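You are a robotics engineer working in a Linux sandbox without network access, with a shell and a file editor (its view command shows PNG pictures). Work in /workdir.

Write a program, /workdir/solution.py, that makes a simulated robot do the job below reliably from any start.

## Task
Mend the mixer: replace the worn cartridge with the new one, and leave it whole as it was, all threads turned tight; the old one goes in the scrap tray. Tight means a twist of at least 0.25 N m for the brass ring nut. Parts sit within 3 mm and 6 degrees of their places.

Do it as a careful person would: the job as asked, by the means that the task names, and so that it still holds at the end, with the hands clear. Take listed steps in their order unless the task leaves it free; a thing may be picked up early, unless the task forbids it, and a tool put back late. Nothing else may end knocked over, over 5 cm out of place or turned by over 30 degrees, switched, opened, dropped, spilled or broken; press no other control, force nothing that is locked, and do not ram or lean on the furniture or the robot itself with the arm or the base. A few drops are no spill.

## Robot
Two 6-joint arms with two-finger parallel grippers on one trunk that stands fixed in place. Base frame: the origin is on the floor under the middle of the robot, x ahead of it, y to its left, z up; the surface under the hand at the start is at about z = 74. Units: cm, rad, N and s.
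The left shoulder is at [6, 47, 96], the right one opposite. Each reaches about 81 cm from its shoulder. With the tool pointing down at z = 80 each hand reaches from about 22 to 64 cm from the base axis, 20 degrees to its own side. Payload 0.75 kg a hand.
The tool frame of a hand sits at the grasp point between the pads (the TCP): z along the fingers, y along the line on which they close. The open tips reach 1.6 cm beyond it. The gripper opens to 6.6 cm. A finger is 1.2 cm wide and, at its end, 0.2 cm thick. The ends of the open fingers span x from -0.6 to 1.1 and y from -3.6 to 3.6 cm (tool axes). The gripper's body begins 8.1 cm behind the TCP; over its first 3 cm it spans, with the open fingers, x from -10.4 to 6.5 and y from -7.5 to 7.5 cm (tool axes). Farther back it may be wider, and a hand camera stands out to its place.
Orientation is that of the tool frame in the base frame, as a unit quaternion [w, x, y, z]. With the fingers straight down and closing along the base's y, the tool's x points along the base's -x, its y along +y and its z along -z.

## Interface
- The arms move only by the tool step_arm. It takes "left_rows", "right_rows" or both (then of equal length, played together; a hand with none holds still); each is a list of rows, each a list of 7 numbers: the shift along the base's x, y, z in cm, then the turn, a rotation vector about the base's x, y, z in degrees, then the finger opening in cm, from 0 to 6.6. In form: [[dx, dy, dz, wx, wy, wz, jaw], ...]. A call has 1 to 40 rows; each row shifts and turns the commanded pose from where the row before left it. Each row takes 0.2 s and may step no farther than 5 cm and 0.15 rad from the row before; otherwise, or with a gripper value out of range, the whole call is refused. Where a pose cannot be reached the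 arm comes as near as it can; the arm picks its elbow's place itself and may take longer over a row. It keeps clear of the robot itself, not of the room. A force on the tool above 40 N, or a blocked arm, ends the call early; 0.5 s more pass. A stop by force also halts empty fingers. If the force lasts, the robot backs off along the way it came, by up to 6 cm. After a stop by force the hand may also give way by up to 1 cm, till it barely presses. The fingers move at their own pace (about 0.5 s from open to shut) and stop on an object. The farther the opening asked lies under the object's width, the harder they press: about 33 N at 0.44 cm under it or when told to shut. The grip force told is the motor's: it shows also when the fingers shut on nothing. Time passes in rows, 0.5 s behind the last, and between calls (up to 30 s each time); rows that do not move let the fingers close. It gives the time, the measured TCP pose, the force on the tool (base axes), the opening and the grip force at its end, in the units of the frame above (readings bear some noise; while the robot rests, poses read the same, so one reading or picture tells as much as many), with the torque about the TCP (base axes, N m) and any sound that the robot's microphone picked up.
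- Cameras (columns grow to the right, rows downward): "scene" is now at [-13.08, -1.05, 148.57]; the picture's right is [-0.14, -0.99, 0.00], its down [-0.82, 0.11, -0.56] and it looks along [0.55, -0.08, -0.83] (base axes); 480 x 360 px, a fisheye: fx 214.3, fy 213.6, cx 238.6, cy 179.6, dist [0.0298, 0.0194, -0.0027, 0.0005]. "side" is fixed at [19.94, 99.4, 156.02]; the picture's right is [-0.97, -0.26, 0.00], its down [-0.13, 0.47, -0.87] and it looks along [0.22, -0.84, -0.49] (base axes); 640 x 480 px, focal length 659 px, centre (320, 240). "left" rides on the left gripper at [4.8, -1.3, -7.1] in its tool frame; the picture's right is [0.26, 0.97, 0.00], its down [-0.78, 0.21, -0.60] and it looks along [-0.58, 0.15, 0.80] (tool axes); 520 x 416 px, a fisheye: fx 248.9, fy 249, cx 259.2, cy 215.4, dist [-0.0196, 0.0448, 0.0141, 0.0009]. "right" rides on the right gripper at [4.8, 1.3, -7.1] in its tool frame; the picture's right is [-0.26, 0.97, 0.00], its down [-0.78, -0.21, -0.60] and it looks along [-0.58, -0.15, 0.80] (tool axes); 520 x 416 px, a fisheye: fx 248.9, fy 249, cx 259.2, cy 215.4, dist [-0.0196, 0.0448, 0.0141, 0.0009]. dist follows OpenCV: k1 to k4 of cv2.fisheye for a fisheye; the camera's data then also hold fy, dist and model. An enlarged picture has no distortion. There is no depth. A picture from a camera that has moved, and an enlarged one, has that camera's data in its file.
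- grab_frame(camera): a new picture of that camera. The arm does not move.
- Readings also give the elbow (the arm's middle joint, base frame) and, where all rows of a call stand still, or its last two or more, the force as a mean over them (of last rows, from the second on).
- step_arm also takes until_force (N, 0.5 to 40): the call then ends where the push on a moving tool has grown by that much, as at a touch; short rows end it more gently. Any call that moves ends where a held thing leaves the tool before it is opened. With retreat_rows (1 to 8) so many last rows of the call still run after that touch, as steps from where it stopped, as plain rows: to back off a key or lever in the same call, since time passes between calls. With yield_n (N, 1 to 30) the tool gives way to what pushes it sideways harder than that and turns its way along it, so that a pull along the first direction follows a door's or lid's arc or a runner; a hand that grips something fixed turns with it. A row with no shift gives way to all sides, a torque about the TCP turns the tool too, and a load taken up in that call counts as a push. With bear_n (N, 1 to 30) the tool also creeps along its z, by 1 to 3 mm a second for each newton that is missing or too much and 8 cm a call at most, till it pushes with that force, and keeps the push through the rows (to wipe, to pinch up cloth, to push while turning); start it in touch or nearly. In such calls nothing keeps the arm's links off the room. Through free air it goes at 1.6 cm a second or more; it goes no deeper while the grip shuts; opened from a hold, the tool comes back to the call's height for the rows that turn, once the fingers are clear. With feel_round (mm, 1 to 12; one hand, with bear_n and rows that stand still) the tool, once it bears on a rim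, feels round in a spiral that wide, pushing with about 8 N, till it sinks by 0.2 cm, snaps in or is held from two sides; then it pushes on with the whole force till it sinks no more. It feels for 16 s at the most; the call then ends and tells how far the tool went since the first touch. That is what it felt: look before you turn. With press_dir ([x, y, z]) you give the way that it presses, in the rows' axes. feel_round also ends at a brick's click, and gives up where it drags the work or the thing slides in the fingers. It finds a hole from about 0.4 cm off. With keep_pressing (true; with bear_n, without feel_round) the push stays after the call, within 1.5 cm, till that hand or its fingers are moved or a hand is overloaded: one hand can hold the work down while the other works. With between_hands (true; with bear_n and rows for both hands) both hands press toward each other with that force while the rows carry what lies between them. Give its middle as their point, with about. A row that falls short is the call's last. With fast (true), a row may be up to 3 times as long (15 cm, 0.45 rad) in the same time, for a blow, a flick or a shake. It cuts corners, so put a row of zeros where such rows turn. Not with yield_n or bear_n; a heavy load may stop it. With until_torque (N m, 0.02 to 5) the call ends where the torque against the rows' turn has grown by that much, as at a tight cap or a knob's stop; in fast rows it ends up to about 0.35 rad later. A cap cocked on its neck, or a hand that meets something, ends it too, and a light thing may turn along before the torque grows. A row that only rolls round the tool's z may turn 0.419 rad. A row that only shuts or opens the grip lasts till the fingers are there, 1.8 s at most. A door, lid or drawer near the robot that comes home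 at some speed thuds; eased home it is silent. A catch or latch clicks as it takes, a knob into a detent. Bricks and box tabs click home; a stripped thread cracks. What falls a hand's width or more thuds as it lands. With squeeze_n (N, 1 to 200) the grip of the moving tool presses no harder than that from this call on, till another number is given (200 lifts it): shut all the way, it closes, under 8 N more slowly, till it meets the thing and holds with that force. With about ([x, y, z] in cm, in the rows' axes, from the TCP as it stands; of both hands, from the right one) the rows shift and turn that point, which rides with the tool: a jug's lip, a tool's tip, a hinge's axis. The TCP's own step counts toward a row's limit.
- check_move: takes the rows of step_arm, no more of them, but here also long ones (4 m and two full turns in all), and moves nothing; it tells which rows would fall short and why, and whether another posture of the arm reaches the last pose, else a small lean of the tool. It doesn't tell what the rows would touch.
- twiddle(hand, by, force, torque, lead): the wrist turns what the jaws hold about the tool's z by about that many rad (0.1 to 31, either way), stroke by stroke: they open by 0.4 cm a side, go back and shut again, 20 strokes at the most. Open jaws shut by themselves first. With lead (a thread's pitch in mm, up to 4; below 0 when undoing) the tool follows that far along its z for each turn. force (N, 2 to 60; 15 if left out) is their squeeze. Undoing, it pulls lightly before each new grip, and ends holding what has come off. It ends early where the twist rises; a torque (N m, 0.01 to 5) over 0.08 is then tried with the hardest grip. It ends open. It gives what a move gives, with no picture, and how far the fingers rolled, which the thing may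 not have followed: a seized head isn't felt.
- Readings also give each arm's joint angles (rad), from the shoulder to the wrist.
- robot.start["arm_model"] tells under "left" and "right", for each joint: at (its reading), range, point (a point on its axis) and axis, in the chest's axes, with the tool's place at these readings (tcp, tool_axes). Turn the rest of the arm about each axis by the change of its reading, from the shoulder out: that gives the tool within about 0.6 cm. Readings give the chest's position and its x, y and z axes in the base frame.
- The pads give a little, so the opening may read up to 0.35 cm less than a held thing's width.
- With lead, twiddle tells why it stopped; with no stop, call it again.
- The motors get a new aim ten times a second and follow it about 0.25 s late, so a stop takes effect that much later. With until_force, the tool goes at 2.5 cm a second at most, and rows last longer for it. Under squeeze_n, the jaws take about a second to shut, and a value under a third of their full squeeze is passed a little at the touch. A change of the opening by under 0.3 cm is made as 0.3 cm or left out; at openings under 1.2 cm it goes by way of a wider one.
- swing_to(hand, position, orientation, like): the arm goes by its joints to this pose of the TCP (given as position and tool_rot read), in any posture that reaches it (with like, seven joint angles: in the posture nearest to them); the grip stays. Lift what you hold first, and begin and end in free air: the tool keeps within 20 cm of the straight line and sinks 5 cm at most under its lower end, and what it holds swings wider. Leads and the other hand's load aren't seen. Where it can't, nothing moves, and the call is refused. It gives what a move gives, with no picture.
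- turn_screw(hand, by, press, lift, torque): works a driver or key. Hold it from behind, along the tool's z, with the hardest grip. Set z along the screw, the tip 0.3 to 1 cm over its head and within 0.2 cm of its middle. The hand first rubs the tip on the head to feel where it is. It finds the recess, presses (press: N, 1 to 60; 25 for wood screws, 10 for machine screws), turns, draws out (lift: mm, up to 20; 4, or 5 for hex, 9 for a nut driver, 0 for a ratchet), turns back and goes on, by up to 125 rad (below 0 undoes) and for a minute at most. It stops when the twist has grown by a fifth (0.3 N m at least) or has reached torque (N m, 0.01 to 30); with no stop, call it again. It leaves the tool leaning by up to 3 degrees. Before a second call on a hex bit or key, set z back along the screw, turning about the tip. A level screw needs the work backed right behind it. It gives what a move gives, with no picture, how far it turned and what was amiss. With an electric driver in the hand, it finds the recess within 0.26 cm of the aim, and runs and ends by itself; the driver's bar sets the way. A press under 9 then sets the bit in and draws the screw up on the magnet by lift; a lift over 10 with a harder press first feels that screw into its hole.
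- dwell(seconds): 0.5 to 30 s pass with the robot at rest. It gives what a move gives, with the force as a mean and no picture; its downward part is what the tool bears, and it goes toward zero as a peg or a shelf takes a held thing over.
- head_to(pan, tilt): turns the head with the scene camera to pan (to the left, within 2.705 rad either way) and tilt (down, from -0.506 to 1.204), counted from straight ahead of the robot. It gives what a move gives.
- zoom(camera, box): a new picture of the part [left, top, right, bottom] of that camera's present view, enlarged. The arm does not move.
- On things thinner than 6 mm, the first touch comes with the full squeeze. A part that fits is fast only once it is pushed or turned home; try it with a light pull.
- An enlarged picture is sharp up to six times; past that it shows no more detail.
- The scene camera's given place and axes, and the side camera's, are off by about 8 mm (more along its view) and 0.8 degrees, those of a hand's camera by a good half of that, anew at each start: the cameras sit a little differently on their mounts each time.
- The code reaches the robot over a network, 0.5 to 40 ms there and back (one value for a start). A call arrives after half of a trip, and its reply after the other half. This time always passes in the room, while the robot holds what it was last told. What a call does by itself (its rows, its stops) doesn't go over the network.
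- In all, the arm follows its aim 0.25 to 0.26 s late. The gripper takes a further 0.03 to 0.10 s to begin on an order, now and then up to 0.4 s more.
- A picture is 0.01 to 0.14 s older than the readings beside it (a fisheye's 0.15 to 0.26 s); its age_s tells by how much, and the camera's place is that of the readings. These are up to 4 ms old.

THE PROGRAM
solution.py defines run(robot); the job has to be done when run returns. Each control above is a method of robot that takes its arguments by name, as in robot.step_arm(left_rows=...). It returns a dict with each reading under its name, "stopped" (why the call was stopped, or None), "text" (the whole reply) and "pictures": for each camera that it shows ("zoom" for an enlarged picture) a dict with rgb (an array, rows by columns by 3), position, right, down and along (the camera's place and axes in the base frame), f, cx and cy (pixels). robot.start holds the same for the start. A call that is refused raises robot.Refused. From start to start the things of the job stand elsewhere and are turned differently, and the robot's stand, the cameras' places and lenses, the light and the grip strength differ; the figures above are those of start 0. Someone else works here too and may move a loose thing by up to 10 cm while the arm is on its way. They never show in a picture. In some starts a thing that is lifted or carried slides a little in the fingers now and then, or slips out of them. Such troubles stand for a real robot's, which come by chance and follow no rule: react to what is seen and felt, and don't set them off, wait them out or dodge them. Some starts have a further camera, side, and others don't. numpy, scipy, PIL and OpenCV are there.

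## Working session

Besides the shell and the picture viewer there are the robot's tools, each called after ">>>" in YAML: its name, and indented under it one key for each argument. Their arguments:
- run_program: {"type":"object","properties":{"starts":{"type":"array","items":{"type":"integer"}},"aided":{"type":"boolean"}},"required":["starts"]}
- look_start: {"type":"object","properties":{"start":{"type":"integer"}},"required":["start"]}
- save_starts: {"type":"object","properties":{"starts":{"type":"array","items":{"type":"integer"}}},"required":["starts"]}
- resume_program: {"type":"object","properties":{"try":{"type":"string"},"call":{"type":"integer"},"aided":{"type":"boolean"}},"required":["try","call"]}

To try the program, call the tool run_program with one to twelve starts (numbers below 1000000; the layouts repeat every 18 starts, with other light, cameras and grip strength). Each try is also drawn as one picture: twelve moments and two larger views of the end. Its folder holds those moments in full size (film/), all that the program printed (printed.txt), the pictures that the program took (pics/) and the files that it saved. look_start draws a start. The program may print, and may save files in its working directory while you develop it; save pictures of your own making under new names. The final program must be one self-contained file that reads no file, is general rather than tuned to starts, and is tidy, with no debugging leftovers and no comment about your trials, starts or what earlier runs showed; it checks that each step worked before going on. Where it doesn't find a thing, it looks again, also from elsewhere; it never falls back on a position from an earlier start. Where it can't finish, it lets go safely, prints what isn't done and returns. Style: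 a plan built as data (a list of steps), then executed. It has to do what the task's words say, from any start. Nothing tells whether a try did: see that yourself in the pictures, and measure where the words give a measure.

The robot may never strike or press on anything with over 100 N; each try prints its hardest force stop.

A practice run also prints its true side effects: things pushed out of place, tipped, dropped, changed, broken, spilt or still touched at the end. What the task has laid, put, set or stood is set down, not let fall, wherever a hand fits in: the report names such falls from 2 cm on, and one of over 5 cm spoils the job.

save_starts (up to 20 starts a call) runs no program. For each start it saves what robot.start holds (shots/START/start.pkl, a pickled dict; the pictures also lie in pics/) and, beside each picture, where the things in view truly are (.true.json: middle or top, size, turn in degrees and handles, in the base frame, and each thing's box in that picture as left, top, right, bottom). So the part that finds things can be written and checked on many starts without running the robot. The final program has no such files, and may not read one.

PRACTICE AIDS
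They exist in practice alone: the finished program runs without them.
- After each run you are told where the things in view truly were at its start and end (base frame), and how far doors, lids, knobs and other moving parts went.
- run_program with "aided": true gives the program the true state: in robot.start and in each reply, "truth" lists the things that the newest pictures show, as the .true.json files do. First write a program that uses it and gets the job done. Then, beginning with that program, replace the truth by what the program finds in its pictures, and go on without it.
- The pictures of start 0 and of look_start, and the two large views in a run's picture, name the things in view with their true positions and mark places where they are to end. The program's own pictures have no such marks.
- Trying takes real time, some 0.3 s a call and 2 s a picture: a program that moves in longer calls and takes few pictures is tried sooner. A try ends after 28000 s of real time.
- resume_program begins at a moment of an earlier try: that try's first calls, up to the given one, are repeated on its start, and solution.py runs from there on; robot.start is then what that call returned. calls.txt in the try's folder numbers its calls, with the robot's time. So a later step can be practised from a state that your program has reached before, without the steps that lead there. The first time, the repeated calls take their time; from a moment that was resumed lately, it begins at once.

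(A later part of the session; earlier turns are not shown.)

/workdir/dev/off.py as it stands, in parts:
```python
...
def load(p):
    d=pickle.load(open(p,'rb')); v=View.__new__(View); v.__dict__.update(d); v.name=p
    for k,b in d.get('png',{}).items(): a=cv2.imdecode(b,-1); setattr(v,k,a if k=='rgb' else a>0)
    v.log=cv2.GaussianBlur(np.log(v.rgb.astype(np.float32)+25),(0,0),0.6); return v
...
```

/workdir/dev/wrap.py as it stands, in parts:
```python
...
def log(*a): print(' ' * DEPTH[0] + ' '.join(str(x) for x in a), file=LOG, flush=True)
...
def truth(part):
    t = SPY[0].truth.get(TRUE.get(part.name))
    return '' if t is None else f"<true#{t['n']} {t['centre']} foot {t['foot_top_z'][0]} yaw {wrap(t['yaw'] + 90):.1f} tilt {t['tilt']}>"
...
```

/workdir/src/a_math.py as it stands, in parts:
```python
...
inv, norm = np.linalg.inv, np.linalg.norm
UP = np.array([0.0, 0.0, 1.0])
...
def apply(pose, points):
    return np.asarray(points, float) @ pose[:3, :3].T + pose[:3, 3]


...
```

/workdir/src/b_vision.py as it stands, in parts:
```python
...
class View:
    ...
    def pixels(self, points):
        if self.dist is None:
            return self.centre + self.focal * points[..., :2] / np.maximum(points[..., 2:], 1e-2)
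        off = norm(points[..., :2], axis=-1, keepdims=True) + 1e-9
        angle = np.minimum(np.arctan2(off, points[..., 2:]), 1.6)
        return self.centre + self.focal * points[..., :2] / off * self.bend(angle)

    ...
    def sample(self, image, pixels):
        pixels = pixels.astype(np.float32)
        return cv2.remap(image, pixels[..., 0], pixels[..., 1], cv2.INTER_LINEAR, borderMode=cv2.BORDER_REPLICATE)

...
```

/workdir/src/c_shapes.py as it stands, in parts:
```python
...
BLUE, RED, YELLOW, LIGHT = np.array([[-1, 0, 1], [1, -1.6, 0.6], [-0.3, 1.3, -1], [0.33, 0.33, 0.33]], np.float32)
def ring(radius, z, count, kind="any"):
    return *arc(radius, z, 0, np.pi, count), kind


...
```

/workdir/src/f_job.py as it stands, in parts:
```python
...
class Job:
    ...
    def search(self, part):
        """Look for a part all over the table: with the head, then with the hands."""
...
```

```bash
cd /workdir; cat src/d_arm.py
```

```text
# ---------------------------------------------------------------- the arms

JOINTS = [0, 1, 3, 4, 5, 6]
PLAY = np.radians([0.4, 1.9, 0.6, 0.4, 0.6, 0.4])      # each joint's dead band from friction
OPEN = 6.6
TIPS = 1.6                                             # the fingers' ends, along the tool's z
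PAD = 0.25                                             # the pads' middle, along the tool's x


class Arm:
    """One arm, moved by the true pose of its tool.

    The joints' zero errors, the base's error and the camera's seat are learnt from pictures (a Kalman filter).
    """

    def __init__(self, robot, name):
        start, self.robot, self.name = robot.start, robot, name
        model, chest = start["arm_model"][name], np.array(start["chest position"])
        chest = frame(squared_up(start["chest axes"]), chest)
        self.zero, self.limits = np.array(model["at"])[JOINTS], np.array(model["range"])[JOINTS]
        self.points = apply(chest, np.array(model["point"])[JOINTS])
        self.axes = unit(np.array(model["axis"])[JOINTS]) @ chest[:3, :3].T
        self.tool = chest @ frame(squared_up(model["tool_axes"]), model["tcp"])
        self.snapped = False
        self.note(start)
        self.seat = inv(self.read) @ View(start["pictures"][name]).told
        self.aim, self.slack, self.jaw = self.read, PLAY / 2, OPEN
        self.held, self.hold, self.width, self.strain, self.wide = None, None, 0.0, 0.0, None
        self.side = np.sign(self.points[0, 1])
        self.parking = upright((27, 44 * self.side, 106)) @ DOWN
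        self.waiting = upright((36, 14 * self.side, 106), -45 * self.side) @ DOWN
        self.anchor, self.errors, self.learnt_at = np.eye(4), np.zeros(18), self.joints
        self.stretch = norm(self.wrist(self.forward(np.radians([0, 0, 26, 0, 0, 0]))[0]))
        self.cov = np.diag(np.r_[np.radians([2.5, 2, 2.5, 5, 3.5, 4]) ** 2,
                                 np.diag(spread((1.2, 1.2, 0.5), (0.2, 0.2, 2.0))), np.diag(spread(0.55, 0.35))])

    # -- kinematics

    def forward(self, joints):
        pose, points, axes = np.eye(4), [], []
        for angle, point, axis in zip(joints - self.zero, self.points, self.axes):
            points.append(apply(pose, point))
            axes.append(pose[:3, :3] @ axis)
            rot = turn(axis * angle)
            pose = pose @ frame(rot, point - rot @ point)
        pose, axes = pose @ self.tool, np.array(axes)
        return pose, np.r_[np.cross(axes, pose[:3, 3] - np.array(points)).T, axes.T]

    def inverse(self, goal, joints):
        """Joint angles for a pose, near the given ones; None if there are none."""
        for _ in range(60):
            pose, rates = self.forward(joints)
            miss = np.r_[goal[:3, 3] - pose[:3, 3], turn_of(goal[:3, :3] @ pose[:3, :3].T)]
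            if abs(miss).max() < 1e-5:
                return joints
            step = np.linalg.lstsq(rates, miss, rcond=1e-7)[0]
            joints = joints + step * min(1.0, 0.35 / abs(step).max())
            joints[2] = max(joints[2], 0.05)
        return None

    def base(self, errors):
        return self.anchor @ twist(errors[6:12]) @ inv(self.anchor)

    def true_pose(self, joints, errors=None):
        errors = self.errors if errors is None else errors
        return self.base(errors) @ self.forward(joints + errors[:6])[0]

    def joints_for(self, pose, near=None):
        joints = self.inverse(inv(self.base(self.errors)) @ pose, (self.joints if near is None else near) + self.errors[:6])
        return None if joints is None else joints - self.errors[:6]

    def posture(self, pose):
        """Joint angles for a pose however far off, with the wrist bent the usual way; None if there are none."""
        joints = self.joints_for(pose, self.zero)
        if joints is None:
            return None
        if wrap(joints[4], 2 * np.pi) < 0:
            joints[3:] = joints[3:] * [1, -1, 1] + [np.pi, 0, np.pi]
        return self.joints_for(pose, wrap(joints, 2 * np.pi))

    def effort(self, pose):
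        """How near the wrist's joints are to their ends in a pose, from 0 to 1."""
        joints = self.posture(pose) if self.spare(pose) > 3 else None
        return np.inf if joints is None else (abs(np.degrees(joints[3:]) - [0, 70, 0]) / [170, 50, 170]).max()

    def wrist(self, poses):
        """Where the wrist is from the shoulder, for poses of the tool."""
        wrist = inv(self.tool) @ np.r_[self.points[4], 1]
        return (inv(self.base(self.errors)) @ poses @ wrist)[..., :3] - self.points[1]

    def spare(self, poses):
        """How many cm farther the arm could reach, with the elbow still bent and the shoulder off its stop."""
        wrist, (upper, fore) = self.wrist(poses), np.diff(self.points[[1, 2, 4]], axis=0)
        slope = np.arcsin(unit(upper)[2]) + self.zero[1] - self.limits[1, 1] + np.radians(4)
        out, up = norm(wrist[..., :2], axis=-1) - norm(upper) * np.cos(slope), wrist[..., 2] - norm(upper) * np.sin(slope)
        return np.minimum(self.stretch - norm(wrist, axis=-1), np.where(up < 0, norm(fore) - np.hypot(out, up), 9))

    def bearing(self, poses):
        wrist = self.wrist(poses)
        return np.degrees(np.arctan2(wrist[..., 1], wrist[..., 0]))

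    def askew(self, poses):
        """The hand's turn about the vertical, from the middle of the wrist's range."""
        return wrap(heading(poses @ DOWN) - self.bearing(poses))

    def facing(self, at, askew=0.0, tilt=0.0):
        """The tool at a point, tilted away from the shoulder and then turned."""
        return upright(at, self.bearing(upright(at) @ DOWN) + askew) @ pitch(-tilt) @ DOWN

    def within_reach(self, pose):
        for _ in range(80):
            if self.spare(pose) > 0:
                break
            pose = shift(*-0.5 * unit(self.wrist(pose)[:2])) @ pose
        return pose

    def eye(self, errors=None):
        """The camera's pose in the tool's axes."""
        return self.seat @ twist((self.errors if errors is None else errors)[12:])

    @property
    def pose(self):
        return self.true_pose(self.joints)

    def note(self, reply):
        w, x, y, z = reply[self.name + "_tool_rot"]
        self.read = frame(Rotation.from_quat([x, y, z, w]).as_matrix(), reply[self.name + "_position"])
        rough = np.array(reply[self.name + "_joint angles"])[JOINTS]
        joints = self.inverse(self.read, rough)
        self.joints = rough if joints is None or abs(joints - rough).max() > 0.03 else joints
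        self.gap, self.push = reply[self.name + "_finger_gap"], reply[self.name + "_ft_force"][2]
        self.twist = reply[self.name + "_wrist_torque"][2]
        self.snapped |= "snap" in reply["text"]

    # -- learning from pictures

    def rates(self, pose_of):
        """How a pose that depends on the errors moves with them, as a twist in its own axes."""
        back = inv(pose_of(self.errors))
        return np.array([untwist(back @ pose_of(self.errors + step)) for step in 1e-5 * np.eye(18)]).T * 1e5

    def learn(self, pose_of, found, loose=spread(0.015, 0.06)):
        """Take in a fit of something whose pose in the camera's axes is pose_of(errors), give or take loose."""
        noise, before = inv(found.info + inv(spread(30.0, 200.0))) + loose, self.errors
        for _ in range(3):
            rates = self.rates(pose_of)
            gain = self.cov @ rates.T @ inv(rates @ self.cov @ rates.T + noise)
            miss = untwist(inv(pose_of(self.errors)) @ found.pose) + rates @ (self.errors - before)
            self.errors = before + gain @ miss
        kept = np.eye(18) - gain @ rates
        self.cov = kept @ self.cov @ kept.T + gain @ noise @ gain.T

    def look(self):
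        """A picture from the hand, once that is at rest."""
        for _ in range(4):
            before = self.read
            self.note(self.robot.dwell(seconds=0.6))
            if norm((self.read - before)[:3, 3]) < 0.035:
                break
        self.check_hold()
        moved = abs(self.joints - self.learnt_at)[:5].sum()
        self.cov[:6, :6] += np.diag(np.radians([0.1, 0.2, 0.25, 0.3, 0.3, 0.3]) ** 2) * (0.03 + min(moved, 1.0))
        self.learnt_at = self.joints
        self.wide = self.placed(View(self.robot.grab_frame(camera=self.name)["pictures"][self.name]))
        return self.wide

    def enlarge(self, points):
        view = View(self.robot.zoom(camera=self.name, box=self.wide.box(points, 80))["pictures"]["zoom"])
        return self.placed(view, inv(self.wide.told) @ view.told)

    def placed(self, view, swivel=np.eye(4)):
        """The view with its true pose, and with the fingers left out."""
        view.swivel, view.hidden = swivel, view.rim
        view.pose = self.camera(view, self.errors)
        for hull in finger_hulls(self.gap):
            view.hide(apply(inv(self.eye() @ swivel), hull), 3)
        return view

    def camera(self, view, errors):
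        return self.true_pose(self.joints, errors) @ self.eye(errors) @ view.swivel

    def learn_seat(self, view):
        """Learn from the fingers how the camera sits on the hand."""
        def pose_of(errors):
            return inv(self.eye(errors))
        rates, view.hidden = self.rates(pose_of), view.rim
        found = fit(view, pose_of(self.errors), rates @ self.cov @ rates.T + spread(0.02, 0.05), finger_shape(self.gap))
        if found.share > 0.55:
            self.learn(pose_of, found)
        self.placed(view)
        return found.share > 0.55

    def doubt(self, view, pose):
        """The covariance of a known pose as the camera sees it."""
        rates = self.rates(lambda errors: inv(self.camera(view, errors)) @ pose)
        return 2 * rates @ self.cov @ rates.T

    def learn_place(self, view, mixer, shape, dots=None):
        """Learn from the mixer where the hand is; dots are the pixels of the lever's dots."""
        guess, cov = inv(view.pose) @ mixer, self.doubt(view, mixer) + spread(0.04, 0.15)
        if dots is not None:
            guess, cov = pinned(view, guess, cov, DOTS + UP * LEVER.home, dots, 1.0)
        found = fit(view, guess, cov, shape)
        good = found.score > 25 and found.share > 0.35
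        if good:
            self.learn(lambda errors: inv(self.camera(view, errors)) @ mixer, found)
            view.pose = self.camera(view, self.errors)
        return good

    def learn_level(self, view, found):
        """Learn from a thing that stands on the table how high the hand is and how it leans."""
        pose = stood(view, found.pose)
        self.learn(lambda errors: inv(self.camera(view, errors)) @ pose, found, spread((20, 20, 0.1), (0.6, 0.6, 90)))
        view.pose = self.camera(view, self.errors)

    def measure_hold(self, view):
        """See where the held part sits in the fingers."""
        part, play = self.held, spread((0.25, 0.25, 0.25), (3, 3, 5 if self.held.period else 0.1))
        self.placed(view)
        slid = [inv(self.eye()) @ shift(z=cm) @ self.hold for cm in (0, 0.6, 1.2)]
        rough = best_fit(view, slid, carry(play, shift(z=part.grip)), part.shape)
        close, found = closer(self, view, part, rough)
        if found.share < CLEAR:
            raise Trouble("the %s is not seen in the hand as it should be" % part.name)
        self.hold = self.eye() @ close.swivel @ found.pose

    def has(self, part):
        """True if the hand holds this part from its top."""
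        return self.held is part and lean(inv(self.hold) @ DOWN) < 40

    def check_hold(self):
        if self.held and self.gap < max(self.width - 0.7, 0.4 * self.width):
            part, self.held = self.held, None
            raise Trouble("the %s slipped out of the hand" % part.name)

    # -- moving

    def play(self, rows, **options):
        """One step_arm call; the aim and the slack in the joints are kept track of."""
        before, aim = self.joints, self.aim
        rows = [[float(v) for v in row] for row in rows]
        reply = self.robot.step_arm(**{self.name + "_rows": rows}, **options)
        self.note(reply)
        self.jaw = rows[-1][6]
        halted = reply["stopped"] or "out of reach" in reply["text"]
        if halted:
            self.aim, self.slack, self.strain = self.read, PLAY / 2, 0.0
        self.check_hold()
        if halted and options:
            return reply
        if halted:
            raise Trouble("the %s arm was stopped: %s" % (self.name, reply["stopped"] or "out of reach"))
        for row in rows:
            self.aim = frame(turn(np.radians(row[3:6])) @ self.aim[:3, :3], self.aim[:3, 3] + row[:3])
        old, new = self.inverse(aim, before), self.inverse(self.aim, self.joints)
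        if old is not None and new is not None:
            self.slack = np.clip(self.slack + new - old - (self.joints - before), 0, PLAY)
        return reply

    def rows_to(self, aims, pace, jaw=None, last=None):
        rows, last = [], self.aim if last is None else last
        for aim in aims:
            step, swing = aim[:3, 3] - last[:3, 3], np.degrees(turn_of(aim[:3, :3] @ last[:3, :3].T))
            count = int(max(norm(step) / pace, norm(swing) / 8.4)) + 1
            rows += [[*step / count, *swing / count, self.jaw if jaw is None else jaw]] * count
            last = aim
        return rows

    def aim_for(self, joints, way):
        """The aim that brings the joints to these angles, coming the given way."""
        lag = self.inverse(self.aim, self.joints)
        lag = np.zeros(6) if lag is None else lag - self.joints
        wanted = np.where(way > 0, PLAY, 0)
        return self.forward(joints + lag + (wanted - self.slack) * np.clip(abs(way) / 0.0015 - 0.4, 0, 0.9))[0]

    def joints_along(self, poses):
        path = [self.joints]
        for pose in poses:
            path.append(self.joints_for(pose, path[-1]))
            if path[-1] is None:
                raise Trouble("a pose is out of the %s arm's reach" % self.name)
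        return path

    def go(self, *poses, pace=2.5, jaw=None):
        """Move through true poses, along straight lines."""
        path = self.joints_along(between([self.pose, *poses], 0.9 * max(pace, 2.5)))
        rows = self.rows_to([self.aim_for(b, b - a) for a, b in zip(path, path[1:])], pace, jaw)
        self.strain = 0.0
        for first in range(0, len(rows), 40):
            self.play(rows[first:first + 40])

    def swing(self, pose):
        """Move to a pose by the joints, high up in free air."""
        self.go(*map(self.true_pose, np.linspace(self.joints, self.posture(pose), 12)[1:]))

    def settle(self, pose, tip=0.0, within=0.04, tries=7):
        """Bring the tool finely down to a true pose; tip is how far along the tool the point lies that counts.

        The joints stick and slip at a crawl, so the same brisk way down is repeated with a better aim.
        """
        _, goal, top = self.joints_along([pose, shift(z=2.6) @ pose])
        way = np.copysign(np.maximum(abs(goal - top), 1.6 * PLAY), goal - top)
        way[1:3] = abs(way[1:3])        # shoulder and elbow both come from above
        self.go(self.true_pose(goal - way))
        aim = self.inverse(self.aim_for(goal, way), goal)
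        for done in range(tries):
            top, end = self.forward(aim - way - np.copysign(PLAY, way))[0], self.forward(aim)[0]
            self.play(self.rows_to([top], 1.5) + [[0] * 6 + [self.jaw]] + self.rows_to([end], 0.9, last=top))
            if self.is_at(pose, tip, within):
                return
            aim = aim + (goal - self.joints) * (0.9 if done < 2 else 0.6)

    def is_at(self, pose, tip, within):
        miss = (self.pose - pose) @ [0, 0, tip, 1]
        return norm(miss[:2]) < within and abs(miss[2]) < 0.25 and apart(self.pose, pose)[1] < 0.4 + 8 * within

    def is_near(self, tools):
        return np.array([distance < 9 and angle < 6 for distance, angle in map(partial(apart, self.pose), tools)])

    def lower(self, cm):
        """Go straight on down; what the tool falls short of that is kept as strain."""
        before, aim, count = self.pose, self.inverse(self.aim, self.joints), int(abs(cm) / 0.6) + 1
        now, *path = self.joints_along(shift(z=-cm * k / count) @ before for k in range(1, count + 1))
        self.play(self.rows_to([self.forward(aim + joints - now)[0] for joints in path], 5))
        self.strain += cm - (before - self.pose)[2, 3]

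    def over(self, pose):
        return (self.pose - pose)[2, 3]

    def lower_to(self, pose, beyond=0.0):
        self.lower(self.over(pose) - self.strain + beyond)

    def sink(self, pose, step=0.5):
        """Go on down to a pose, step by step, unless something is in the way. True if the tool gets there."""
        light = max(self.push, 4.0) + 4.5
        while self.over(pose) > 0.2 and self.strain < 0.6 and self.push < light:
            self.lower(min(self.over(pose) + 0.1, step))
            step = 0.5
        return self.over(pose) <= 0.2

    def bear_down(self, pose, most):
        """Push on down till a snap is heard, the push has grown to most or the tool has passed a pose."""
        while not self.snapped and self.push < most and self.strain < 4 and self.over(pose) > 0:
            self.lower(0.4)

    def ease(self):
        if self.strain > 0.3:
            self.lower(-self.strain)

    def roll(self, degrees, pace=8, **options):
        """Turn the downward tool about the pads' middle, counter-clockwise as seen from above."""
        count = int(abs(degrees) / pace) + 1
        aims = [self.aim @ shift(PAD) @ spin(-degrees * k / count) @ shift(-PAD) for k in range(1, count + 1)]
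        return self.play(self.rows_to(aims, 5), **options)

    def roll_round(self, centre, askew):
        """Roll the open hand to a turn, with the pads' middle at centre.

        Rolling shakes the joints loose, so that the hand sinks; the aim makes up for that.
        """
        for swing in (0, 35, 35, 35):
            if swing:
                self.roll(-np.sign(askew) * swing)
            self.roll(askew - self.askew(self.pose))
            miss = centre - apply(self.pose, (PAD, 0, 0))
            self.play([[*0.8 * miss, 0, 0, 0, self.jaw]])
            if norm(miss[:2]) < 0.25 and abs(miss[2]) < 0.4:
                return

    def grip(self, jaw):
        if jaw > 0:
            self.held = None
        self.play([[0] * 6 + [jaw]] * 2)

    def shut_on(self, part, width):
        self.grip(0)
        self.width = width
        if not -0.45 < self.gap - width < 0.25:
            raise Trouble("the fingers did not close on the %s" % part.name)
```

```bash
cd /workdir; cat src/e_bench.py; cat dev/inject.py; cat dev/r.sh dev/s.sh
```

```text
# ---------------------------------------------------------------- the table, and room on it

LIFT = 3.0              # the open hand waits so far over a grip
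LEAFLET_LEAN = 0.5      # cm back for each cm up
TILTS = (0, 15, 28)     # a tilted hand reaches farther
TILT_COST = 0.07
HANDS_APART = 0.5       # cm between two hands that hold one part
FINGER = (-0.2, -1.0, -2.0, -3.5), (0.9, 1.4, 2.4, 3.2), (0.25, 1.1, 2.4, 3.2)     # back, front and thickness
CELL = 2.0              # cm between the poses of a route


def hand_boxes(jaw, part=None, hold=None, cuts=(0, 2.1, 4.6, 9.7)):
    """Opposite corners of boxes round the hand and what it holds, in the tool's axes.

    The fingers are cut into boxes at these distances from their ends.
    """
    boxes = [((2.0, -4.5, -10.0), (7.0, 4.5, -5.2)), ((-10.4, -7.5, -20.0), (7.5, 7.5, -8.1))]
    for near, far in zip(cuts, cuts[1:]):
        back, front, thick = (np.interp(far, (0, 2.1, 4.6, 9.7), sizes) for sizes in FINGER)
        boxes += [((back, y, TIPS - far), (front, y + thick, TIPS - near)) for y in (jaw / 2, -jaw / 2 - thick)]
    for points in part.skin(0.1) if part else []:
        boxes.append((apply(hold, points).min(0), apply(hold, points).max(0)))
    return np.array(boxes)


def opening(width):
    return min(width + 2.1, OPEN)


def grip_on(part, tilt=0.0):
    """The tool's pose in the axes of the part that it takes."""
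    return shift(z=part.grip - 0.8 + 0.006 * tilt) @ pitch(-tilt) @ DOWN @ shift(x=-PAD, z=-0.8)


def grips_on(part, tilt):
    """The same from all sides that suit the part."""
    return np.array([spin(yaw) @ grip_on(part, tilt) for yaw in range(0, 360, 180 if part is LEVER else 15)])


def gaps(tools, boxes, points):
    """For poses of the tool, the least distance from boxes that ride with it to points; 4 cm at most."""
    least = []
    for tool in tools:
        local = (points - tool[:3, 3]) @ tool[:3, :3]
        local = local[((local > boxes.min((0, 1)) - 4) & (local < boxes.max((0, 1)) + 4)).all(1)]
        outside = np.maximum(np.maximum(boxes[:, :1] - local, local - boxes[:, 1:]), 0)
        least.append(np.sqrt((outside ** 2).sum(-1).min(initial=16)))
    return np.array(least)


def second_grip(part, first, width, tilt):
    """The grip on a part that keeps farthest from a hand that holds it with the first one, and how far."""
    boxes = partial(hand_boxes, cuts=(0, 0.7, 1.4, 2.1, 3, 4, 5, 7, 9.7))
    steps = np.stack(np.meshgrid(*[np.linspace(0, 1, 5)] * 3), -1).reshape(-1, 3)
    hand = apply(first, np.vstack([low + steps * (high - low) for low, high in boxes(width)]))
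    grips = np.array([spin(yaw) @ grip_on(part, tilt) for yaw in range(0, 360, 15)
                      if part is not LEVER or abs(wrap(yaw, 180)) < 50])
    room = np.min([gaps(grips, boxes(jaw), hand) for jaw in (part.width, opening(part.width))], axis=0)
    return grips[room.argmax()], room.max()


@lru_cache(None)
def pinches_on(part):
    """The tool's poses in the axes of a fallen part that it may pick up, each with the part's width there.

    They take it from its top, or else so that the other hand can take it from there.
    """
    ways = [(grip, part.width) for tilt in (-20, -10, 0, 10, 20, 28) for grip in grips_on(part, tilt)]
    alike = ([0], [180]) if part is LEVER else [range(0, 360, 10)]
    for (pads, width), tilt, yaws in product(part.pinches, range(-90, 270, 15), alike):
        tools = [pads @ spin(yaw) @ pitch(-tilt) @ DOWN @ shift(x=-PAD, z=-0.8) for yaw in yaws]
        if tools[0][2, 2] > -0.25 and second_grip(part, tools[0], width, 0)[1] > HANDS_APART:
            ways += [(tool, width) for tool in tools]
    return ways


def poses_at(spots, yaws):
    """Upright poses, by spot and yaw."""
    poses = np.tile([spin(yaw) for yaw in yaws], (len(spots), 1, 1, 1))
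    poses[..., :3, 3] = np.array(spots)[:, None]
    return poses


class Bench:
    """Where the things are, and where a hand fits in."""

    def __init__(self, mixer, borders, leaflet):
        self.mixer, self.borders, self.leaflet = mixer, borders, leaflet
        self.seated = {part: part.home for part in (WORN, NUT, DOME, LEVER)}
        self.places, self.last, self.fallen = {}, {}, set()

    def pose(self, part):
        return self.mixer @ shift(z=self.seated[part]) if part in self.seated else self.places[part]

    def knows(self, part):
        return part in self.seated or part in self.places

    def forget(self, part):
        if self.knows(part):
            self.last[part] = self.pose(part)
        self.seated.pop(part, None)
        self.places.pop(part, None)
        self.fallen.discard(part)

    def note_fallen(self, part, pose):
        if part in (NEW, WORN) and self.on_axis(pose):
            self.seated[part] = pose[2, 3] - TABLE
        elif lean(pose) < 8 and pose[2, 3] < TABLE + 1.5 and not self.in_tray(pose):
            self.places[part] = upright((*pose[:2, 3], TABLE), heading(pose))
        else:
            self.places[part] = pose
            self.fallen.add(part)

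    def on_axis(self, pose):
        """True if a pose is up on the mixer."""
        at = (inv(self.mixer) @ pose)[:3, 3]
        return norm(at[:2]) < 4 and at[2] > 8

    def in_tray(self, pose):
        return TRAY in self.places and (abs(inv(self.places[TRAY]) @ pose)[:2, 3] < (5.4, 4.4)).all()

    def jaw(self, part, width):
        """How far the fingers open to take a part."""
        if self.on_axis(self.pose(part)):
            return OPEN
        return opening(width - 0.7 * (part in self.fallen))

    def things(self, but=None):
        return [(MIXER, self.mixer)] + [(part, self.pose(part)) for part in (*self.seated, *self.places) if part is not but]

    def hide_others(self, view, part):
        for thing, pose in self.things(part):
            view.hide_part(thing, pose)

    def inland(self, spots):
        """How far points lie from the table's edges."""
        return np.min([-apply(inv(border), spots)[..., 0] for border in self.borders], axis=0)

    def obstacles(self, but=None):
        return np.vstack([apply(pose, np.vstack(part.skin(0.1))) for part, pose in self.things(but)])

    def room(self, tools, boxes, points, floor=TABLE):
        """For poses of the tool, the least distance from boxes that ride with it to points, the floor or the leaflet."""
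        corners = np.array([[x, y, z, 1] for box in boxes for x in box[:, 0] for y in box[:, 1] for z in box[:, 2]])
        planes = [np.r_[UP, -floor]]
        if self.leaflet is not None:
            planes.append(unit(np.array([-1, 0, LEAFLET_LEAN, 0])) @ inv(self.leaflet))
        return np.minimum(gaps(tools, boxes, points), [(planes @ tool @ corners.T).min() for tool in tools])

    def merits(self, arm, tools, boxes, but, turned=(10, 125)):
        """How well poses of the tool suit an arm; minus infinity where they don't.

        A hand that leans by less than the first of turned may be askew by the second.
        """
        askew, leans, points = abs(arm.askew(tools)), lean(tools @ DOWN), self.obstacles(but)
        spare = np.minimum(arm.spare(tools), arm.spare(shift(z=LIFT + 2.6) @ tools))
        usable = (spare > 0) & (askew < np.where(leans < turned[0], turned[1], 35)) & (leans < 36)
        heights = (0, 2.5, 5) if leans.max(initial=0) > 10 else (0,)
        room = np.min([self.room(shift(z=up) @ tools[usable], boxes, points, 0) for up in heights], 0)
        merit = np.full(usable.shape, -np.inf)
        merit[usable] = np.where(room > 0.5, np.interp(room, (0.5, 0.9, 2.3), (-2.5, 1.35, 3.45)), -np.inf)
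        return merit + np.interp(spare, (0, 0.5, 2.5), (-3, 0.2, 1)) - 0.006 * askew

    def best_grip(self, arm, part, tilts):
        """The best pose of the tool to take a part in, and the part's width there; None if there is none."""
        if part in self.fallen:
            return self.best_pinch(arm, part)
        pose, options = self.pose(part), []
        pose = pose if part is LEVER else upright(pose[:3, 3])
        boxes = hand_boxes(opening(part.width))[:2 if part in self.seated else None]
        for tilt in tilts:
            tools = pose @ grips_on(part, tilt)
            options += zip(self.merits(arm, tools, boxes, part) - TILT_COST * tilt + arm.is_near(tools), tools)
        merit, tool = max(options, key=lambda option: option[0])
        return (tool, part.width) if merit > -np.inf else None

    def best_pinch(self, arm, part):
        """The same for a fallen part."""
        pose, ways, options = self.pose(part), pinches_on(part), []
        ground = apply(pose, part.skin(0.1)[0])[:, 2].min()
        for width in {width for _, width in ways}:
            jaw, tools = self.jaw(part, width), pose @ np.array([grip for grip, wide in ways if wide == width])
            tips = np.array([[x, y, TIPS, 1] for x in (-0.1, 0.86) for y in (-jaw / 2, jaw / 2)])
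            tools = tools[(tools @ tips.T)[:, 2].min(1) > ground - 0.4]
            boxes = hand_boxes(jaw)[:2 if self.on_axis(pose) else None]
            merit = self.merits(arm, tools, boxes, part, (24, 160)) + arm.is_near(tools)
            merit -= TILT_COST * lean(tools @ DOWN) + 10 * abs(tools[:, 2, 1])
            options += [(one, tool, width) for one, tool in zip(merit, tools) if one > -np.inf]
        return max(options, key=lambda option: option[0])[1:] if options else None

    def setting_merits(self, arm, part, grip, spots, pull=0.0):
        """The best pose to set a part down in at each spot, and its merit; pull draws it to the arm's own side."""
        poses = poses_at(spots, np.arange(0, 360, 15))
        merit = self.merits(arm, poses @ grip, hand_boxes(opening(part.width), part, inv(grip)), part)
        merit += pull * arm.side * (poses @ np.r_[part.skin()[-1].mean(0), 1])[..., 1]
        return poses[np.arange(len(spots)), merit.argmax(1)], merit.max(1)

    def best_spot(self, arm, part, grip, taker=None, tilts=(0,)):
        """The merit and pose of the best place on the table for a part held with a grip, where the taker can get it."""
        steps, radius = np.arange(-32, 32.1, 1.2), part.bars[0][2]
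        spots = self.mixer[:3, 3] + [[x, y, 0] for x in steps for y in steps if 10 < np.hypot(x, y) < 32]
        inland = self.inland(spots) - radius
        free = norm(spots[:, None, :2] - self.obstacles(part)[:, :2], axis=-1).min(1) - radius
        keep = (inland > 1.4) & (free > 1.2)
        poses, merit = self.setting_merits(arm, part, grip, spots[keep], 0.0 if taker else 0.13)
        merit += (np.interp(inland, (0, 3.5, 8), (0, 2.8, 4)) + 0.5 * np.minimum(free, 3.5))[keep]
        if taker:
            merit += np.max([self.setting_merits(taker, part, grip_on(part, tilt), spots[keep])[1] - TILT_COST * tilt
                             for tilt in tilts], axis=0)
        return merit.max(), poses[merit.argmax()] if np.isfinite(merit).any() else None

    def can_relay(self, arm, part, tilt, taker, tilts):
        return self.best_spot(arm, part, grip_on(part, tilt), taker, tilts)[1] is not None

    def tray_spot(self, arm, grip):
        """A pose in the tray for the worn cartridge, held with a grip; None if there is none."""
        offsets = np.array([[x, y, TRAY_FLOOR] for x in (-2, -1, 0, 1, 2) for y in (-1.2, 0, 1.2)])
        tray = self.places.pop(TRAY)
        poses, merit = self.setting_merits(arm, WORN, grip, apply(tray, offsets))
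        self.places[TRAY] = tray
        merit = merit - 0.4 * norm(offsets[:, :2], axis=1)
        return poses[merit.argmax()] if np.isfinite(merit).any() else None

    def route(self, arm, goal, jaw):
        """Poses to go through to a goal, clear of everything; a held part is carried low."""
        start, boxes = arm.pose, hand_boxes(arm.gap if arm.held else jaw, arm.held, arm.hold)
        swing = arm.askew(goal) + arm.bearing(goal) - arm.askew(start) - arm.bearing(start)
        levels = round((goal - start)[2, 3] / CELL)
        end = shift(z=-levels * CELL) @ goal
        track = [start, *between([start, frame((spin(swing / 2) @ start)[:3, :3], (start + end)[:3, 3] / 2), end], CELL)]
        points = self.obstacles()
        least = min(0.8, self.room([start, goal], boxes, points).min() - 0.2)

        def tool(step, level):
            return goal if (step, level) == (len(track) - 1, levels) else arm.within_reach(shift(z=level * CELL) @ track[step])

        @lru_cache(None)
        def cost(step, level):
            pose = tool(step, level)
            room = self.room([pose], boxes, points)[0]
            if room < least or pose[2, 3] > max(114, start[2, 3] + 1):
                return np.inf
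            if arm.held:
                return 1 + 0.25 * ((pose @ arm.hold)[2, 3] - TABLE) + 3 * max(2.5 - room, 0) ** 2
            return 1 + max(3.5 - room, 0) ** 2

        way = cheapest_way(cost, (0, 0), (len(track) - 1, levels))
        if way is None:
            raise Trouble("the %s arm finds no free way" % arm.name)
        return [tool(*cell) for cell in way[1:]]

# dev only: imitate a slip-out by opening the fingers during a carry.  DROPS = {start: [(step, kind), ...]}
DROPS = {}; NOW = dict(step=-1, todo=[], job=None)
WHEN = {'top': lambda h, r, k, n: r < 1.5 and h > NOW['top'] - 0.3,
        'high': lambda h, r, k, n: r > 6 and h > 11,
        'mid': lambda h, r, k, n: r > 9 and 6 < h < 9 and k > 4,
        'low': lambda h, r, k, n: h < 5 and k > 5 and n > 7,
        'lift': lambda h, r, k, n: 2.5 < h < 5 and n < 8}
_play = Arm.play
def play(s, rows, **o):
    todo = [d for d in NOW['todo'] if d[0] == NOW['step']]
    if s.held and todo and not o and (len(todo[0]) < 3 or todo[0][2] == s.name):
        B = NOW['job'].bench; NOW['top'] = NOW['job'].clear_of_mixer()[2, 3] - TABLE
        at = (s.pose @ s.hold)[:3, 3] + np.cumsum(np.array(rows)[:, :3], 0)
        ks = [k for k, p in enumerate(at) if WHEN[todo[0][1]](p[2] - TABLE, norm((p - B.mixer[:3, 3])[:2]), k, len(at))]
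        if ks:
            k = ks[0]; NOW['todo'].remove(todo[0]); rows = [list(r) for r in rows[:k + 2]]
            for r in rows[k:]: r[6] = min(s.width + 0.5, 6.6)
            log('DROP', s.held.name, todo[0], at[k])
            rows += [[0] * 6 + [rows[-1][6]]] * 2
            part, s.held = s.held, None
            _play(s, rows); s.held = part
            _play(s, [[0] * 6 + [0]] * 2)
    return _play(s, rows, **o)
Arm.play = play
_attempt2 = attempt
def attempt(job, name, step, *things):
    if NOW['job'] is None:
        for k, v in DROPS.items():
            if norm(np.array(KEY[k]) - [*job.robot.start['left_position'], *job.robot.start['right_position']]) < 0.3: NOW['todo'] = list(v)
    NOW['job'] = job; NOW['step'] = [p[0] for p in PLAN].index(name)
    return _attempt2(job, name, step, *things)
KEY = {0: [28.6, 3.32, 105.8, 33.4, -25.14, 109.78], 1: [32.2, 14.46, 105.88, 31.95, -15.06, 105.94], 2: [27.8, 7.69, 109.96, 32.42, -13.86, 105.92], 3: [28.12, 6.54, 105.81, 30.17, -18.45, 110.95], 4: [27.58, 8.78, 109.01, 33.89, -24.45, 105.98], 5: [26.52, 11.58, 108.19, 31.54, -15.74, 105.95], 6: [28.86, -0.08, 105.76, 33.16, -25.36, 109.44], 7: [28.82, 0.85, 105.74, 40.74, -34.82, 106.03], 8: [28.06, 6.83, 105.79, 35.02, -22.77, 105.92], 9: [27.87, 7.49, 105.88, 30.13, -18.35, 108.04], 10: [27.78, 7.79, 105.86, 26.39, -11.68, 108.63], 11: [28.29, 5.46, 105.8, 29.61, -19.21, 109.37], 12: [28.57, 3.99, 105.78, 28.47, -30.65, 118.61], 13: [27.88, 7.63, 105.82, 28.96, -20.32, 112.19], 14: [39.67, 47.1, 111.88, 34.3, -33.11, 112.45], 15: [28.57, 3.75, 105.78, 28.18, -21.47, 113.47], 16: [28.12, 6.69, 105.82, 28.41, -21.04, 112.71], 17: [28.09, 6.67, 108.0, 36.18, -30.48, 109.1]}
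#!/bin/bash
# r.sh RUN [max]: the story of the rescues in a run
grep "DROP\|= over\|= fallen\|!!\|> hand_over\|> pick_up\|> set_down\|Error\|^==== end" runs/$1/log.txt | sed -n '/DROP\|!!/,$p' | sed 's/  */ /g; s/z\[0. 0.\] //; s/\[ /[/g; s/ foot.*tilt/ tilt/; s/<true#[0-9]*/<t/' | cut -c1-130 | uniq | head -${2:-40}
#!/bin/bash
# s.sh LOG FROM TO [pattern] : compact excerpt between call numbers
python3 - "$@" <<'P'
import sys,re
f,a,b=sys.argv[1],int(sys.argv[2]),int(sys.argv[3]); pat=sys.argv[4] if len(sys.argv)>4 else '.'
n=0
for l in open(f if f.endswith('txt') else f+'/log.txt'):
    m=re.match(r' *(#|fit v)(\d+)',l) or re.search(r'(@)(\d+)',l)
    if m: n=int(m.group(2))
    if a<=n<=b and re.search(pat,l) and not re.match(r' *#\d+ dwel gap=\S+ *$',l):
        l=re.sub(r'\s+',' ',l.strip()).replace('[ ','[').replace(' ]',']').replace(', ',' ').replace('d[0. 0. 0.] ','').replace('w[0. 0. 0.] ','')
        l=re.sub(r' t=[\d.]+ p=\[[^\]]*\]','',l); print(l[:260])
P
```

```bash
cd /workdir; cat dev/wrap.py; cat dev/lie.py dev/off.py; ls runs | tail -20; df -h /workdir | tail -1
```

```text
import pickle, sys, io, time, traceback
from PIL import Image
np.set_printoptions(precision=2, suppress=True, linewidth=200)
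LOG = open('log.txt', 'w'); DEPTH = [0]; SPY = [None]
RESUME = None
def log(*a): print(' ' * DEPTH[0] + ' '.join(str(x) for x in a), file=LOG, flush=True)
PARTS = {p.name: p for p in (MIXER, NEW, WORN, NUT, DOME, LEVER, TRAY)}
TRUE = {'new cartridge': 'new cartridge', 'worn cartridge': 'worn cartridge', 'ring nut': 'brass ring nut', 'dome cover': 'dome cover', 'lever': 'mixer lever', 'scrap tray': 'scrap tray'}
class Spy:
    def __init__(s, robot):
        s.r = robot; s.start = robot.start; s.Refused = robot.Refused; s.truth = {}; s.n = 0; s.take(robot.start); s.clock = 0
    def take(s, r):
        for t in r.get('truth') or []:
            if 'centre' in t: s.truth[t['name']] = dict(t, n=s.n)
    def __getattr__(s, name):
        f = getattr(s.r, name)
        def call(**kw):
            r = f(**kw); s.n += 1; s.take(r); s.clock = r.get('clock', s.clock)
            if 'clock' in r and name != 'head_to':
                h = kw.get('hand') or ('left' if 'left_rows' in kw else 'right')
                std = ('clock', 'left_', 'right_', 'chest', 'head pan', 'left joints', 'right joints')
                ex = ' | '.join(l for l in r['text'].split('\n') if not l.startswith(std))
                o = {k: v for k, v in kw.items() if not k.endswith('rows') and k != 'hand'}
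                rows = np.array(kw.get(h + '_rows', [[0] * 7]))
                if name == 'dwell':
                    log(f"#{s.n} dwel gap={r['right_finger_gap']},{r['left_finger_gap']} {ex[:300] if 'heard' in ex else ''}")
                else:
                    log(f"#{s.n} {h[0]} n{len(rows)} d{rows[:,:3].sum(0)} w{rows[:,3:6].sum(0).round(1)} {o or ''} t={r['clock']} p={r[h+'_position']} F={r[h+'_ft_force']} Tz={r[h+'_wrist_torque'][2]} gap={r[h+'_finger_gap']} gf={r[h+'_gripper_force']} {ex[:300]}")
            return r
        return call
def truth(part):
    t = SPY[0].truth.get(TRUE.get(part.name))
    return '' if t is None else f"<true#{t['n']} {t['centre']} foot {t['foot_top_z'][0]} yaw {wrap(t['yaw'] + 90):.1f} tilt {t['tilt']}>"
def pstr(T): return f"{T[:3,3]} z{np.degrees(T[:2,2]).round(1)} yaw {heading(T):.1f}"
def show(a):
    if isinstance(a, (Part, Arm)): return a.name
    if isinstance(a, np.ndarray): return pstr(a) if a.shape == (4, 4) else str(a)
    if isinstance(a, (View, Fit, Head)) or callable(a): return type(a).__name__
    if isinstance(a, float): return f'{a:.2f}'
    return str(a)[:60]
def traced(cls, name, after=None, quiet=False):
    f = getattr(cls, name)
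    def g(s, *a, **k):
        if not quiet: log('>', name, getattr(s, 'name', ''), *[show(x) for x in a], *[f'{p}={show(x)}' for p, x in k.items()], f'@{SPY[0].n}')
        DEPTH[0] += 1
        try:
            r = f(s, *a, **k)
            if after: after(s, r, *a, **k)
            return r
        except Trouble as e:
            if not getattr(e, 'told', 0): log('!!', e); e.told = 1
            raise
        finally: DEPTH[0] -= 1
    g.__name__ = name; setattr(cls, name, g)
VIEWS = []
def draw(view):
    im = view.rgb.copy(); im[view.hidden] = im[view.hidden] * 0.8 + np.array([0, 0, 40])
    for f in view.fits:
        if f.count:
            for u, g in zip(f.pixels, f.matches): cv2.circle(im, tuple(int(a) for a in np.round(u * 16)), 14, (int(255 * (1 - g)), int(255 * g), 0), -1, cv2.LINE_AA, 4)
    return im
def flush():
    for v in VIEWS:
        Image.fromarray(draw(v)).save(f'v{v.n}.jpg', quality=88)
        d = {k: x for k, x in v.__dict__.items() if k not in ('log', 'fits', 'rgb', 'hidden', 'rim')}
        d['png'] = {k: cv2.imencode('.png', getattr(v, k).astype(np.uint8))[1] for k in ('rgb', 'hidden', 'rim')}
        pickle.dump(d, open(f'v{v.n}.pkl', 'wb'))
    VIEWS.clear()
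_init = View.__init__
def init(s, picture):
    _init(s, picture); s.fits = []; s.asked = []; s.n = SPY[0].n; s.truth = dict(SPY[0].truth)
    if s.n: VIEWS.append(s)
View.__init__ = init
_fit = fit
def fit(view, guess, cov, shape):
    f = _fit(view, guess, cov, shape); view.fits.append(f); who = getattr(getattr(shape, '__self__', None), 'name', None) or shape.__qualname__.split('.')[0]
    view.asked.append((who, guess, cov, f.pose))
    d = untwist(inv(guess) @ f.pose); log(f'fit v{view.n} {who} n{f.count} sc{f.score:.0f} sh{f.share:.2f} wh{f.whole:.2f} d{d[:3]} {np.degrees(d[3:]).round(1)}'); return f
def a_sight(s, r, camera, part, *a): log('= sight', part.name, r and pstr(s.bench.places[part]), truth(part))
def a_hold(s, r, *a):
    log('= hold', s.held.name, pstr(inv(s.hold) ), 'at', pstr(s.pose @ s.hold), truth(s.held))
def a_settle(s, r, pose, tip=0.0, *a, **k): log('= miss', ((s.pose - pose) @ [0, 0, tip, 1])[:3], f'{apart(s.pose, pose)[1]:.2f}')
def a_place(s, r, *a): log('= place', r, 'err', np.degrees(s.errors[:6]).round(1), s.errors[6:9], 'tool', pstr(s.pose @ DOWN))
def a_lower(s, r, *a): log(f'= z {s.pose[2,3]:.2f} strain {s.strain:.2f}', *([pstr(s.pose @ s.hold)] if s.held else []))
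def a_survey(s, r): log('= mixer', pstr(s.bench.mixer), truth(DOME), [f'{-apply(inv(b), s.bench.mixer[:3,3])[0]:.1f}/{heading(b):.0f}' for b in s.bench.borders])
def a_over(s, r, part, at): log(f'= over {r[0]:.2f}', r[1][:3, 3], f'lean {lean(r[1]):.0f}', truth(part))
def a_fallen(s, r, arm, part): log('= fallen', r, s.bench.places[part][:3, 3], f'lean {lean(s.bench.places[part]):.0f}', truth(part))
AFTER = {'sight': a_sight, 'survey': a_survey, 'look_over': a_over, 'sight_fallen': a_fallen}
for n, f in list(vars(Job).items()):
    if callable(f) and n not in ('__init__', 'park', 'clear_of_mixer', 'locate', 'grip_nut', 'holder', 'pincher'): traced(Job, n, AFTER.get(n))
def a_round(s, r, c, k): log('= round', c - apply(s.pose, (PAD, 0, 0)))
traced(Arm, 'roll_round', a_round, True); traced(Arm, 'measure_hold', a_hold, True); traced(Arm, 'settle', a_settle); traced(Arm, 'learn_place', a_place, True); traced(Arm, 'lower', a_lower, True)
PLAN = [(n, getattr(Job, f.__name__), *a) for n, f, *a in PLAN]
class P(pickle.Pickler):
    def persistent_id(s, o):
        return 'robot' if isinstance(o, Spy) else o.name if isinstance(o, Part) else 'Job' if o is Job else None
def state(job):
    d = lambda o, skip=(): {k: v for k, v in o.__dict__.items() if k not in skip}
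    return dict(arms=[d(a, ('reply', 'wide')) for a in job.arms], bench=job.bench and d(job.bench), job=d(job, ('arms', 'bench', 'head', 'main')), n=SPY[0].n,
                wide=job.head and d(job.head.wide, ('fits',)), first=job.head and d(job.head.first, ('fits',)))
_attempt = attempt
def attempt(job, name, step, *things):
    flush(); k = [p[0] for p in PLAN].index(name); log(f'==== {k} {name} @{SPY[0].n} t={SPY[0].clock}')
    P(open(f'ck{SPY[0].n}.pkl', 'wb')).dump(dict(state(job), step=k))
    return _attempt(job, name, step, *things)
def restored(path):
    class U(pickle.Unpickler):
        def persistent_load(s, i): return SPY[0] if i == 'robot' else PARTS[i]
    d = U(open(path, 'rb')).load()
    def make(cls, dd): o = cls.__new__(cls); o.__dict__.update(dd); return o
    job = make(Job, d['job']); job.arms = [make(Arm, a) for a in d['arms']]; job.main = job.arms[0]; job.bench = make(Bench, d['bench'])
    job.head = make(Head, dict(robot=SPY[0], wide=make(View, dict(d['wide'], fits=[])), first=make(View, dict(d['first'], fits=[])))); SPY[0].n = d['n']
    return job, d['step']
_run = run
def run(robot):
    global Job, PLAN
    SPY[0] = Spy(robot)
    try:
        if RESUME:
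            job, k = restored(RESUME[0])
            for step in PLAN[k:RESUME[1]]:
                if not attempt(job, *step): print('FAILED', step[0]); break
        else: _run(SPY[0])
    except Exception:
        log(traceback.format_exc()); print(traceback.format_exc()[-600:])
    finally:
        log(f'==== end @{SPY[0].n} t={SPY[0].clock}'); flush()
exec(open('/workdir/dev/off.py').read())
import os
TRUE={NEW:'new cartridge',WORN:'worn cartridge',NUT:'brass ring nut',DOME:'dome cover',LEVER:'mixer lever'}
def test(path,part,levels,at=None,mixer=None):
    v=load('/workdir/runs/'+path+'.pkl'); t=v.truth[TRUE[part]]; t0=time.time()
    if at is None: at=v.on_plane(v.size/2,75)+(1,-1,0)
    f=best_lie(v,part,lying_poses(part,at,levels),part.any_way,1.7) if mixer is None else best_lie(v,part,perched_poses(part,mixer),seated_shape(part) if part in (NEW,WORN) else part.any_way,0.7); p=v.pose@f.pose
    print(path,part.name[:5],f'{time.time()-t0:.0f}s n{f.count} sh{f.share:.2f} whole {f.whole:.2f} lean {lean(p):.0f} (true {t["tilt"]})',p[:3,3],t['centre'],right_colour(v,f,part),flush=True)
    return drawfit(v,f,220,40)
import sys,pickle,glob,json,time
for f in sorted(glob.glob('/workdir/src/*.py')): exec(compile(open(f).read(),f,'exec'))
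from PIL import Image
np.set_printoptions(precision=2,suppress=True,linewidth=200)
def load(p):
    d=pickle.load(open(p,'rb')); v=View.__new__(View); v.__dict__.update(d); v.name=p
    for k,b in d.get('png',{}).items(): a=cv2.imdecode(b,-1); setattr(v,k,a if k=='rgb' else a>0)
    v.log=cv2.GaussianBlur(np.log(v.rgb.astype(np.float32)+25),(0,0),0.6); return v
SC=[f'/workdir/runs/033_start{k}' for k in range(12)]+[f'/workdir/runs/034_start{k}' for k in range(30,36)]
def sheet(ims,cols,out='/tmp/m.png'):
    h=max(i.shape[0] for i in ims); w=max(i.shape[1] for i in ims); ims=[np.pad(i,((0,h-i.shape[0]),(0,w-i.shape[1]),(0,0))) for i in ims]
    while len(ims)%cols: ims.append(0*ims[0])
    Image.fromarray(np.vstack([np.hstack(ims[i:i+cols]) for i in range(0,len(ims),cols)]).astype(np.uint8)).save(out)
def drawfit(v,f,size=400,pad=15):
    p=f.pixels; c=(p.min(0)+p.max(0))/2; h=(p.max(0)-p.min(0)).max()+2*pad; x0,y0=c-h/2; k=size/h
    im=cv2.warpAffine(v.rgb,np.array([[k,0,-x0*k],[0,k,-y0*k]]),(size,size),flags=cv2.INTER_CUBIC)
    for u,g in zip(p,f.matches): cv2.circle(im,tuple(int(a) for a in np.round((u-[x0,y0])*k*16)),14,(int(255*(1-g)),int(255*g),0),-1,cv2.LINE_AA,4)
    return im
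040_start128
040_start129
040_start132
040_start134
040_start135
040_start137
040_start138
041_start143
042_start0
042_start2
042_start4
042_start8
043_start0
043_start2
043_start4
043_start8
044_start0
044_start2
044_start4
044_start8
/dev/vda        252G  6.9G   75G   9% /
```

```bash
cd /workdir; cat > /tmp/col.py <<'E'
exec(open('/workdir/dev/off.py').read())
import re,os
out={}
for run in sorted(glob.glob('runs/03[89]_*')+glob.glob('runs/04[234]_*')):
    if not os.path.exists(run+'/log.txt'): continue
    for l in open(run+'/log.txt'):
        m=re.search(r'fit v(\d+) (new|worn) cartridge n\d+ sc(\S+) sh(\S+) wh?(\S+)?',l) or re.search(r'fit v(\d+) (new|worn) cartridge n\d+ sc(\S+) sh(\S+)',l)
        if not m or float(m.group(4))<0.4: continue
        p=f'{run}/v{m.group(1)}.pkl'
        if p in out or not os.path.exists(p): continue
        try: v=load(p)
        except Exception as e: continue
        if v.dist is not None: out[p]=None; continue
        a=[x for x in v.asked if 'cartridge' in x[0]]
        if len(a)!=1: out[p]=None; continue
        pose=a[0][3]; w=(v.pose@pose)[:3,3]
        near=min(('new cartridge','worn cartridge'),key=lambda k: norm(np.array(v.truth[k]['centre'])-w-[0,0,3]) if k in v.truth else 99)
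        old=np.median(v.sample(v.log,v.pixels(apply(pose,np.outer(np.linspace(1,4.2,5),UP)))[None])@BLUE)
        new=np.median(v.sample(v.log,v.pixels(apply(pose,ring(1.25,3.3,12)[0]))[None])@BLUE)
        out[p]=(near,a[0][0],old,new)
R=[(p,*x) for p,x in out.items() if x]
for k in ('new cartridge','worn cartridge'):
    o=np.array([[r[3],r[4]] for r in R if r[1]==k]); print(k,len(o)); print(np.percentile(o,[0,2,10,50,90,98,100],axis=0).T)
for r in R:
    if (r[4]>0.35)!=(r[1]=='new cartridge') or r[1]!=r[2]: print(r)
E
python3 /tmp/col.py
```

```text
new cartridge 249
[[-0.24 -0.04  0.56  0.67  0.77  0.8   0.84]
 [-0.22  0.23  0.42  0.65  0.82  0.87  0.89]]
worn cartridge 119
[[-0.43 -0.39 -0.3  -0.24 -0.15 -0.11 -0.02]
 [-0.44 -0.32 -0.25 -0.16 -0.12 -0.08 -0.02]]
('runs/038_start6/v390.pkl', 'new cartridge', 'new cartridge', np.float32(0.5706525), np.float32(0.25782442))
('runs/038_start8/v418.pkl', 'new cartridge', 'new cartridge', np.float32(0.4518366), np.float32(0.33938992))
('runs/038_start8/v424.pkl', 'new cartridge', 'new cartridge', np.float32(0.62184596), np.float32(0.20809925))
('runs/038_start8/v434.pkl', 'new cartridge', 'new cartridge', np.float32(0.6630726), np.float32(0.23859477))
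('runs/038_start8/v444.pkl', 'new cartridge', 'new cartridge', np.float32(0.64628744), np.float32(0.23834634))
('runs/038_start8/v453.pkl', 'new cartridge', 'new cartridge', np.float32(0.64007044), np.float32(0.22491145))
('runs/038_start9/v353.pkl', 'new cartridge', 'new cartridge', np.float32(0.5965967), np.float32(0.32402635))
('runs/038_start9/v358.pkl', 'new cartridge', 'new cartridge', np.float32(0.64953566), np.float32(0.32226503))
('runs/038_start9/v370.pkl', 'new cartridge', 'new cartridge', np.float32(0.61920834), np.float32(0.31159854))
('runs/039_start109/v330.pkl', 'new cartridge', 'new cartridge', np.float32(0.74758196), np.float32(0.23344195))
('runs/044_start4/v256.pkl', 'new cartridge', 'worn cartridge', np.float32(-0.023435116), np.float32(0.8537786))
('runs/044_start4/v320.pkl', 'new cartridge', 'worn cartridge', np.float32(-0.044369698), np.float32(0.8516772))
('runs/044_start4/v343.pkl', 'new cartridge', 'worn cartridge', np.float32(-0.24324799), np.float32(-0.21869826))
('runs/044_start4/v353.pkl', 'new cartridge', 'worn cartridge', np.float32(-0.089975834), np.float32(0.8703964))
('runs/044_start4/v364.pkl', 'new cartridge', 'worn cartridge', np.float32(0.6365199), np.float32(0.7728846))
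('runs/044_start4/v387.pkl', 'new cartridge', 'worn cartridge', np.float32(-0.23672676), np.float32(-0.21509838))
('runs/044_start4/v411.pkl', 'new cartridge', 'worn cartridge', np.float32(-0.03535509), np.float32(0.85419536))
('runs/044_start4/v437.pkl', 'new cartridge', 'worn cartridge', np.float32(-0.23205376), np.float32(-0.22454238))
('runs/044_start4/v524.pkl', 'new cartridge', 'worn cartridge', np.float32(0.6764226), np.float32(0.8232007))
('runs/044_start4/v570.pkl', 'new cartridge', 'worn cartridge', np.float32(0.1716938), np.float32(0.849061))
```

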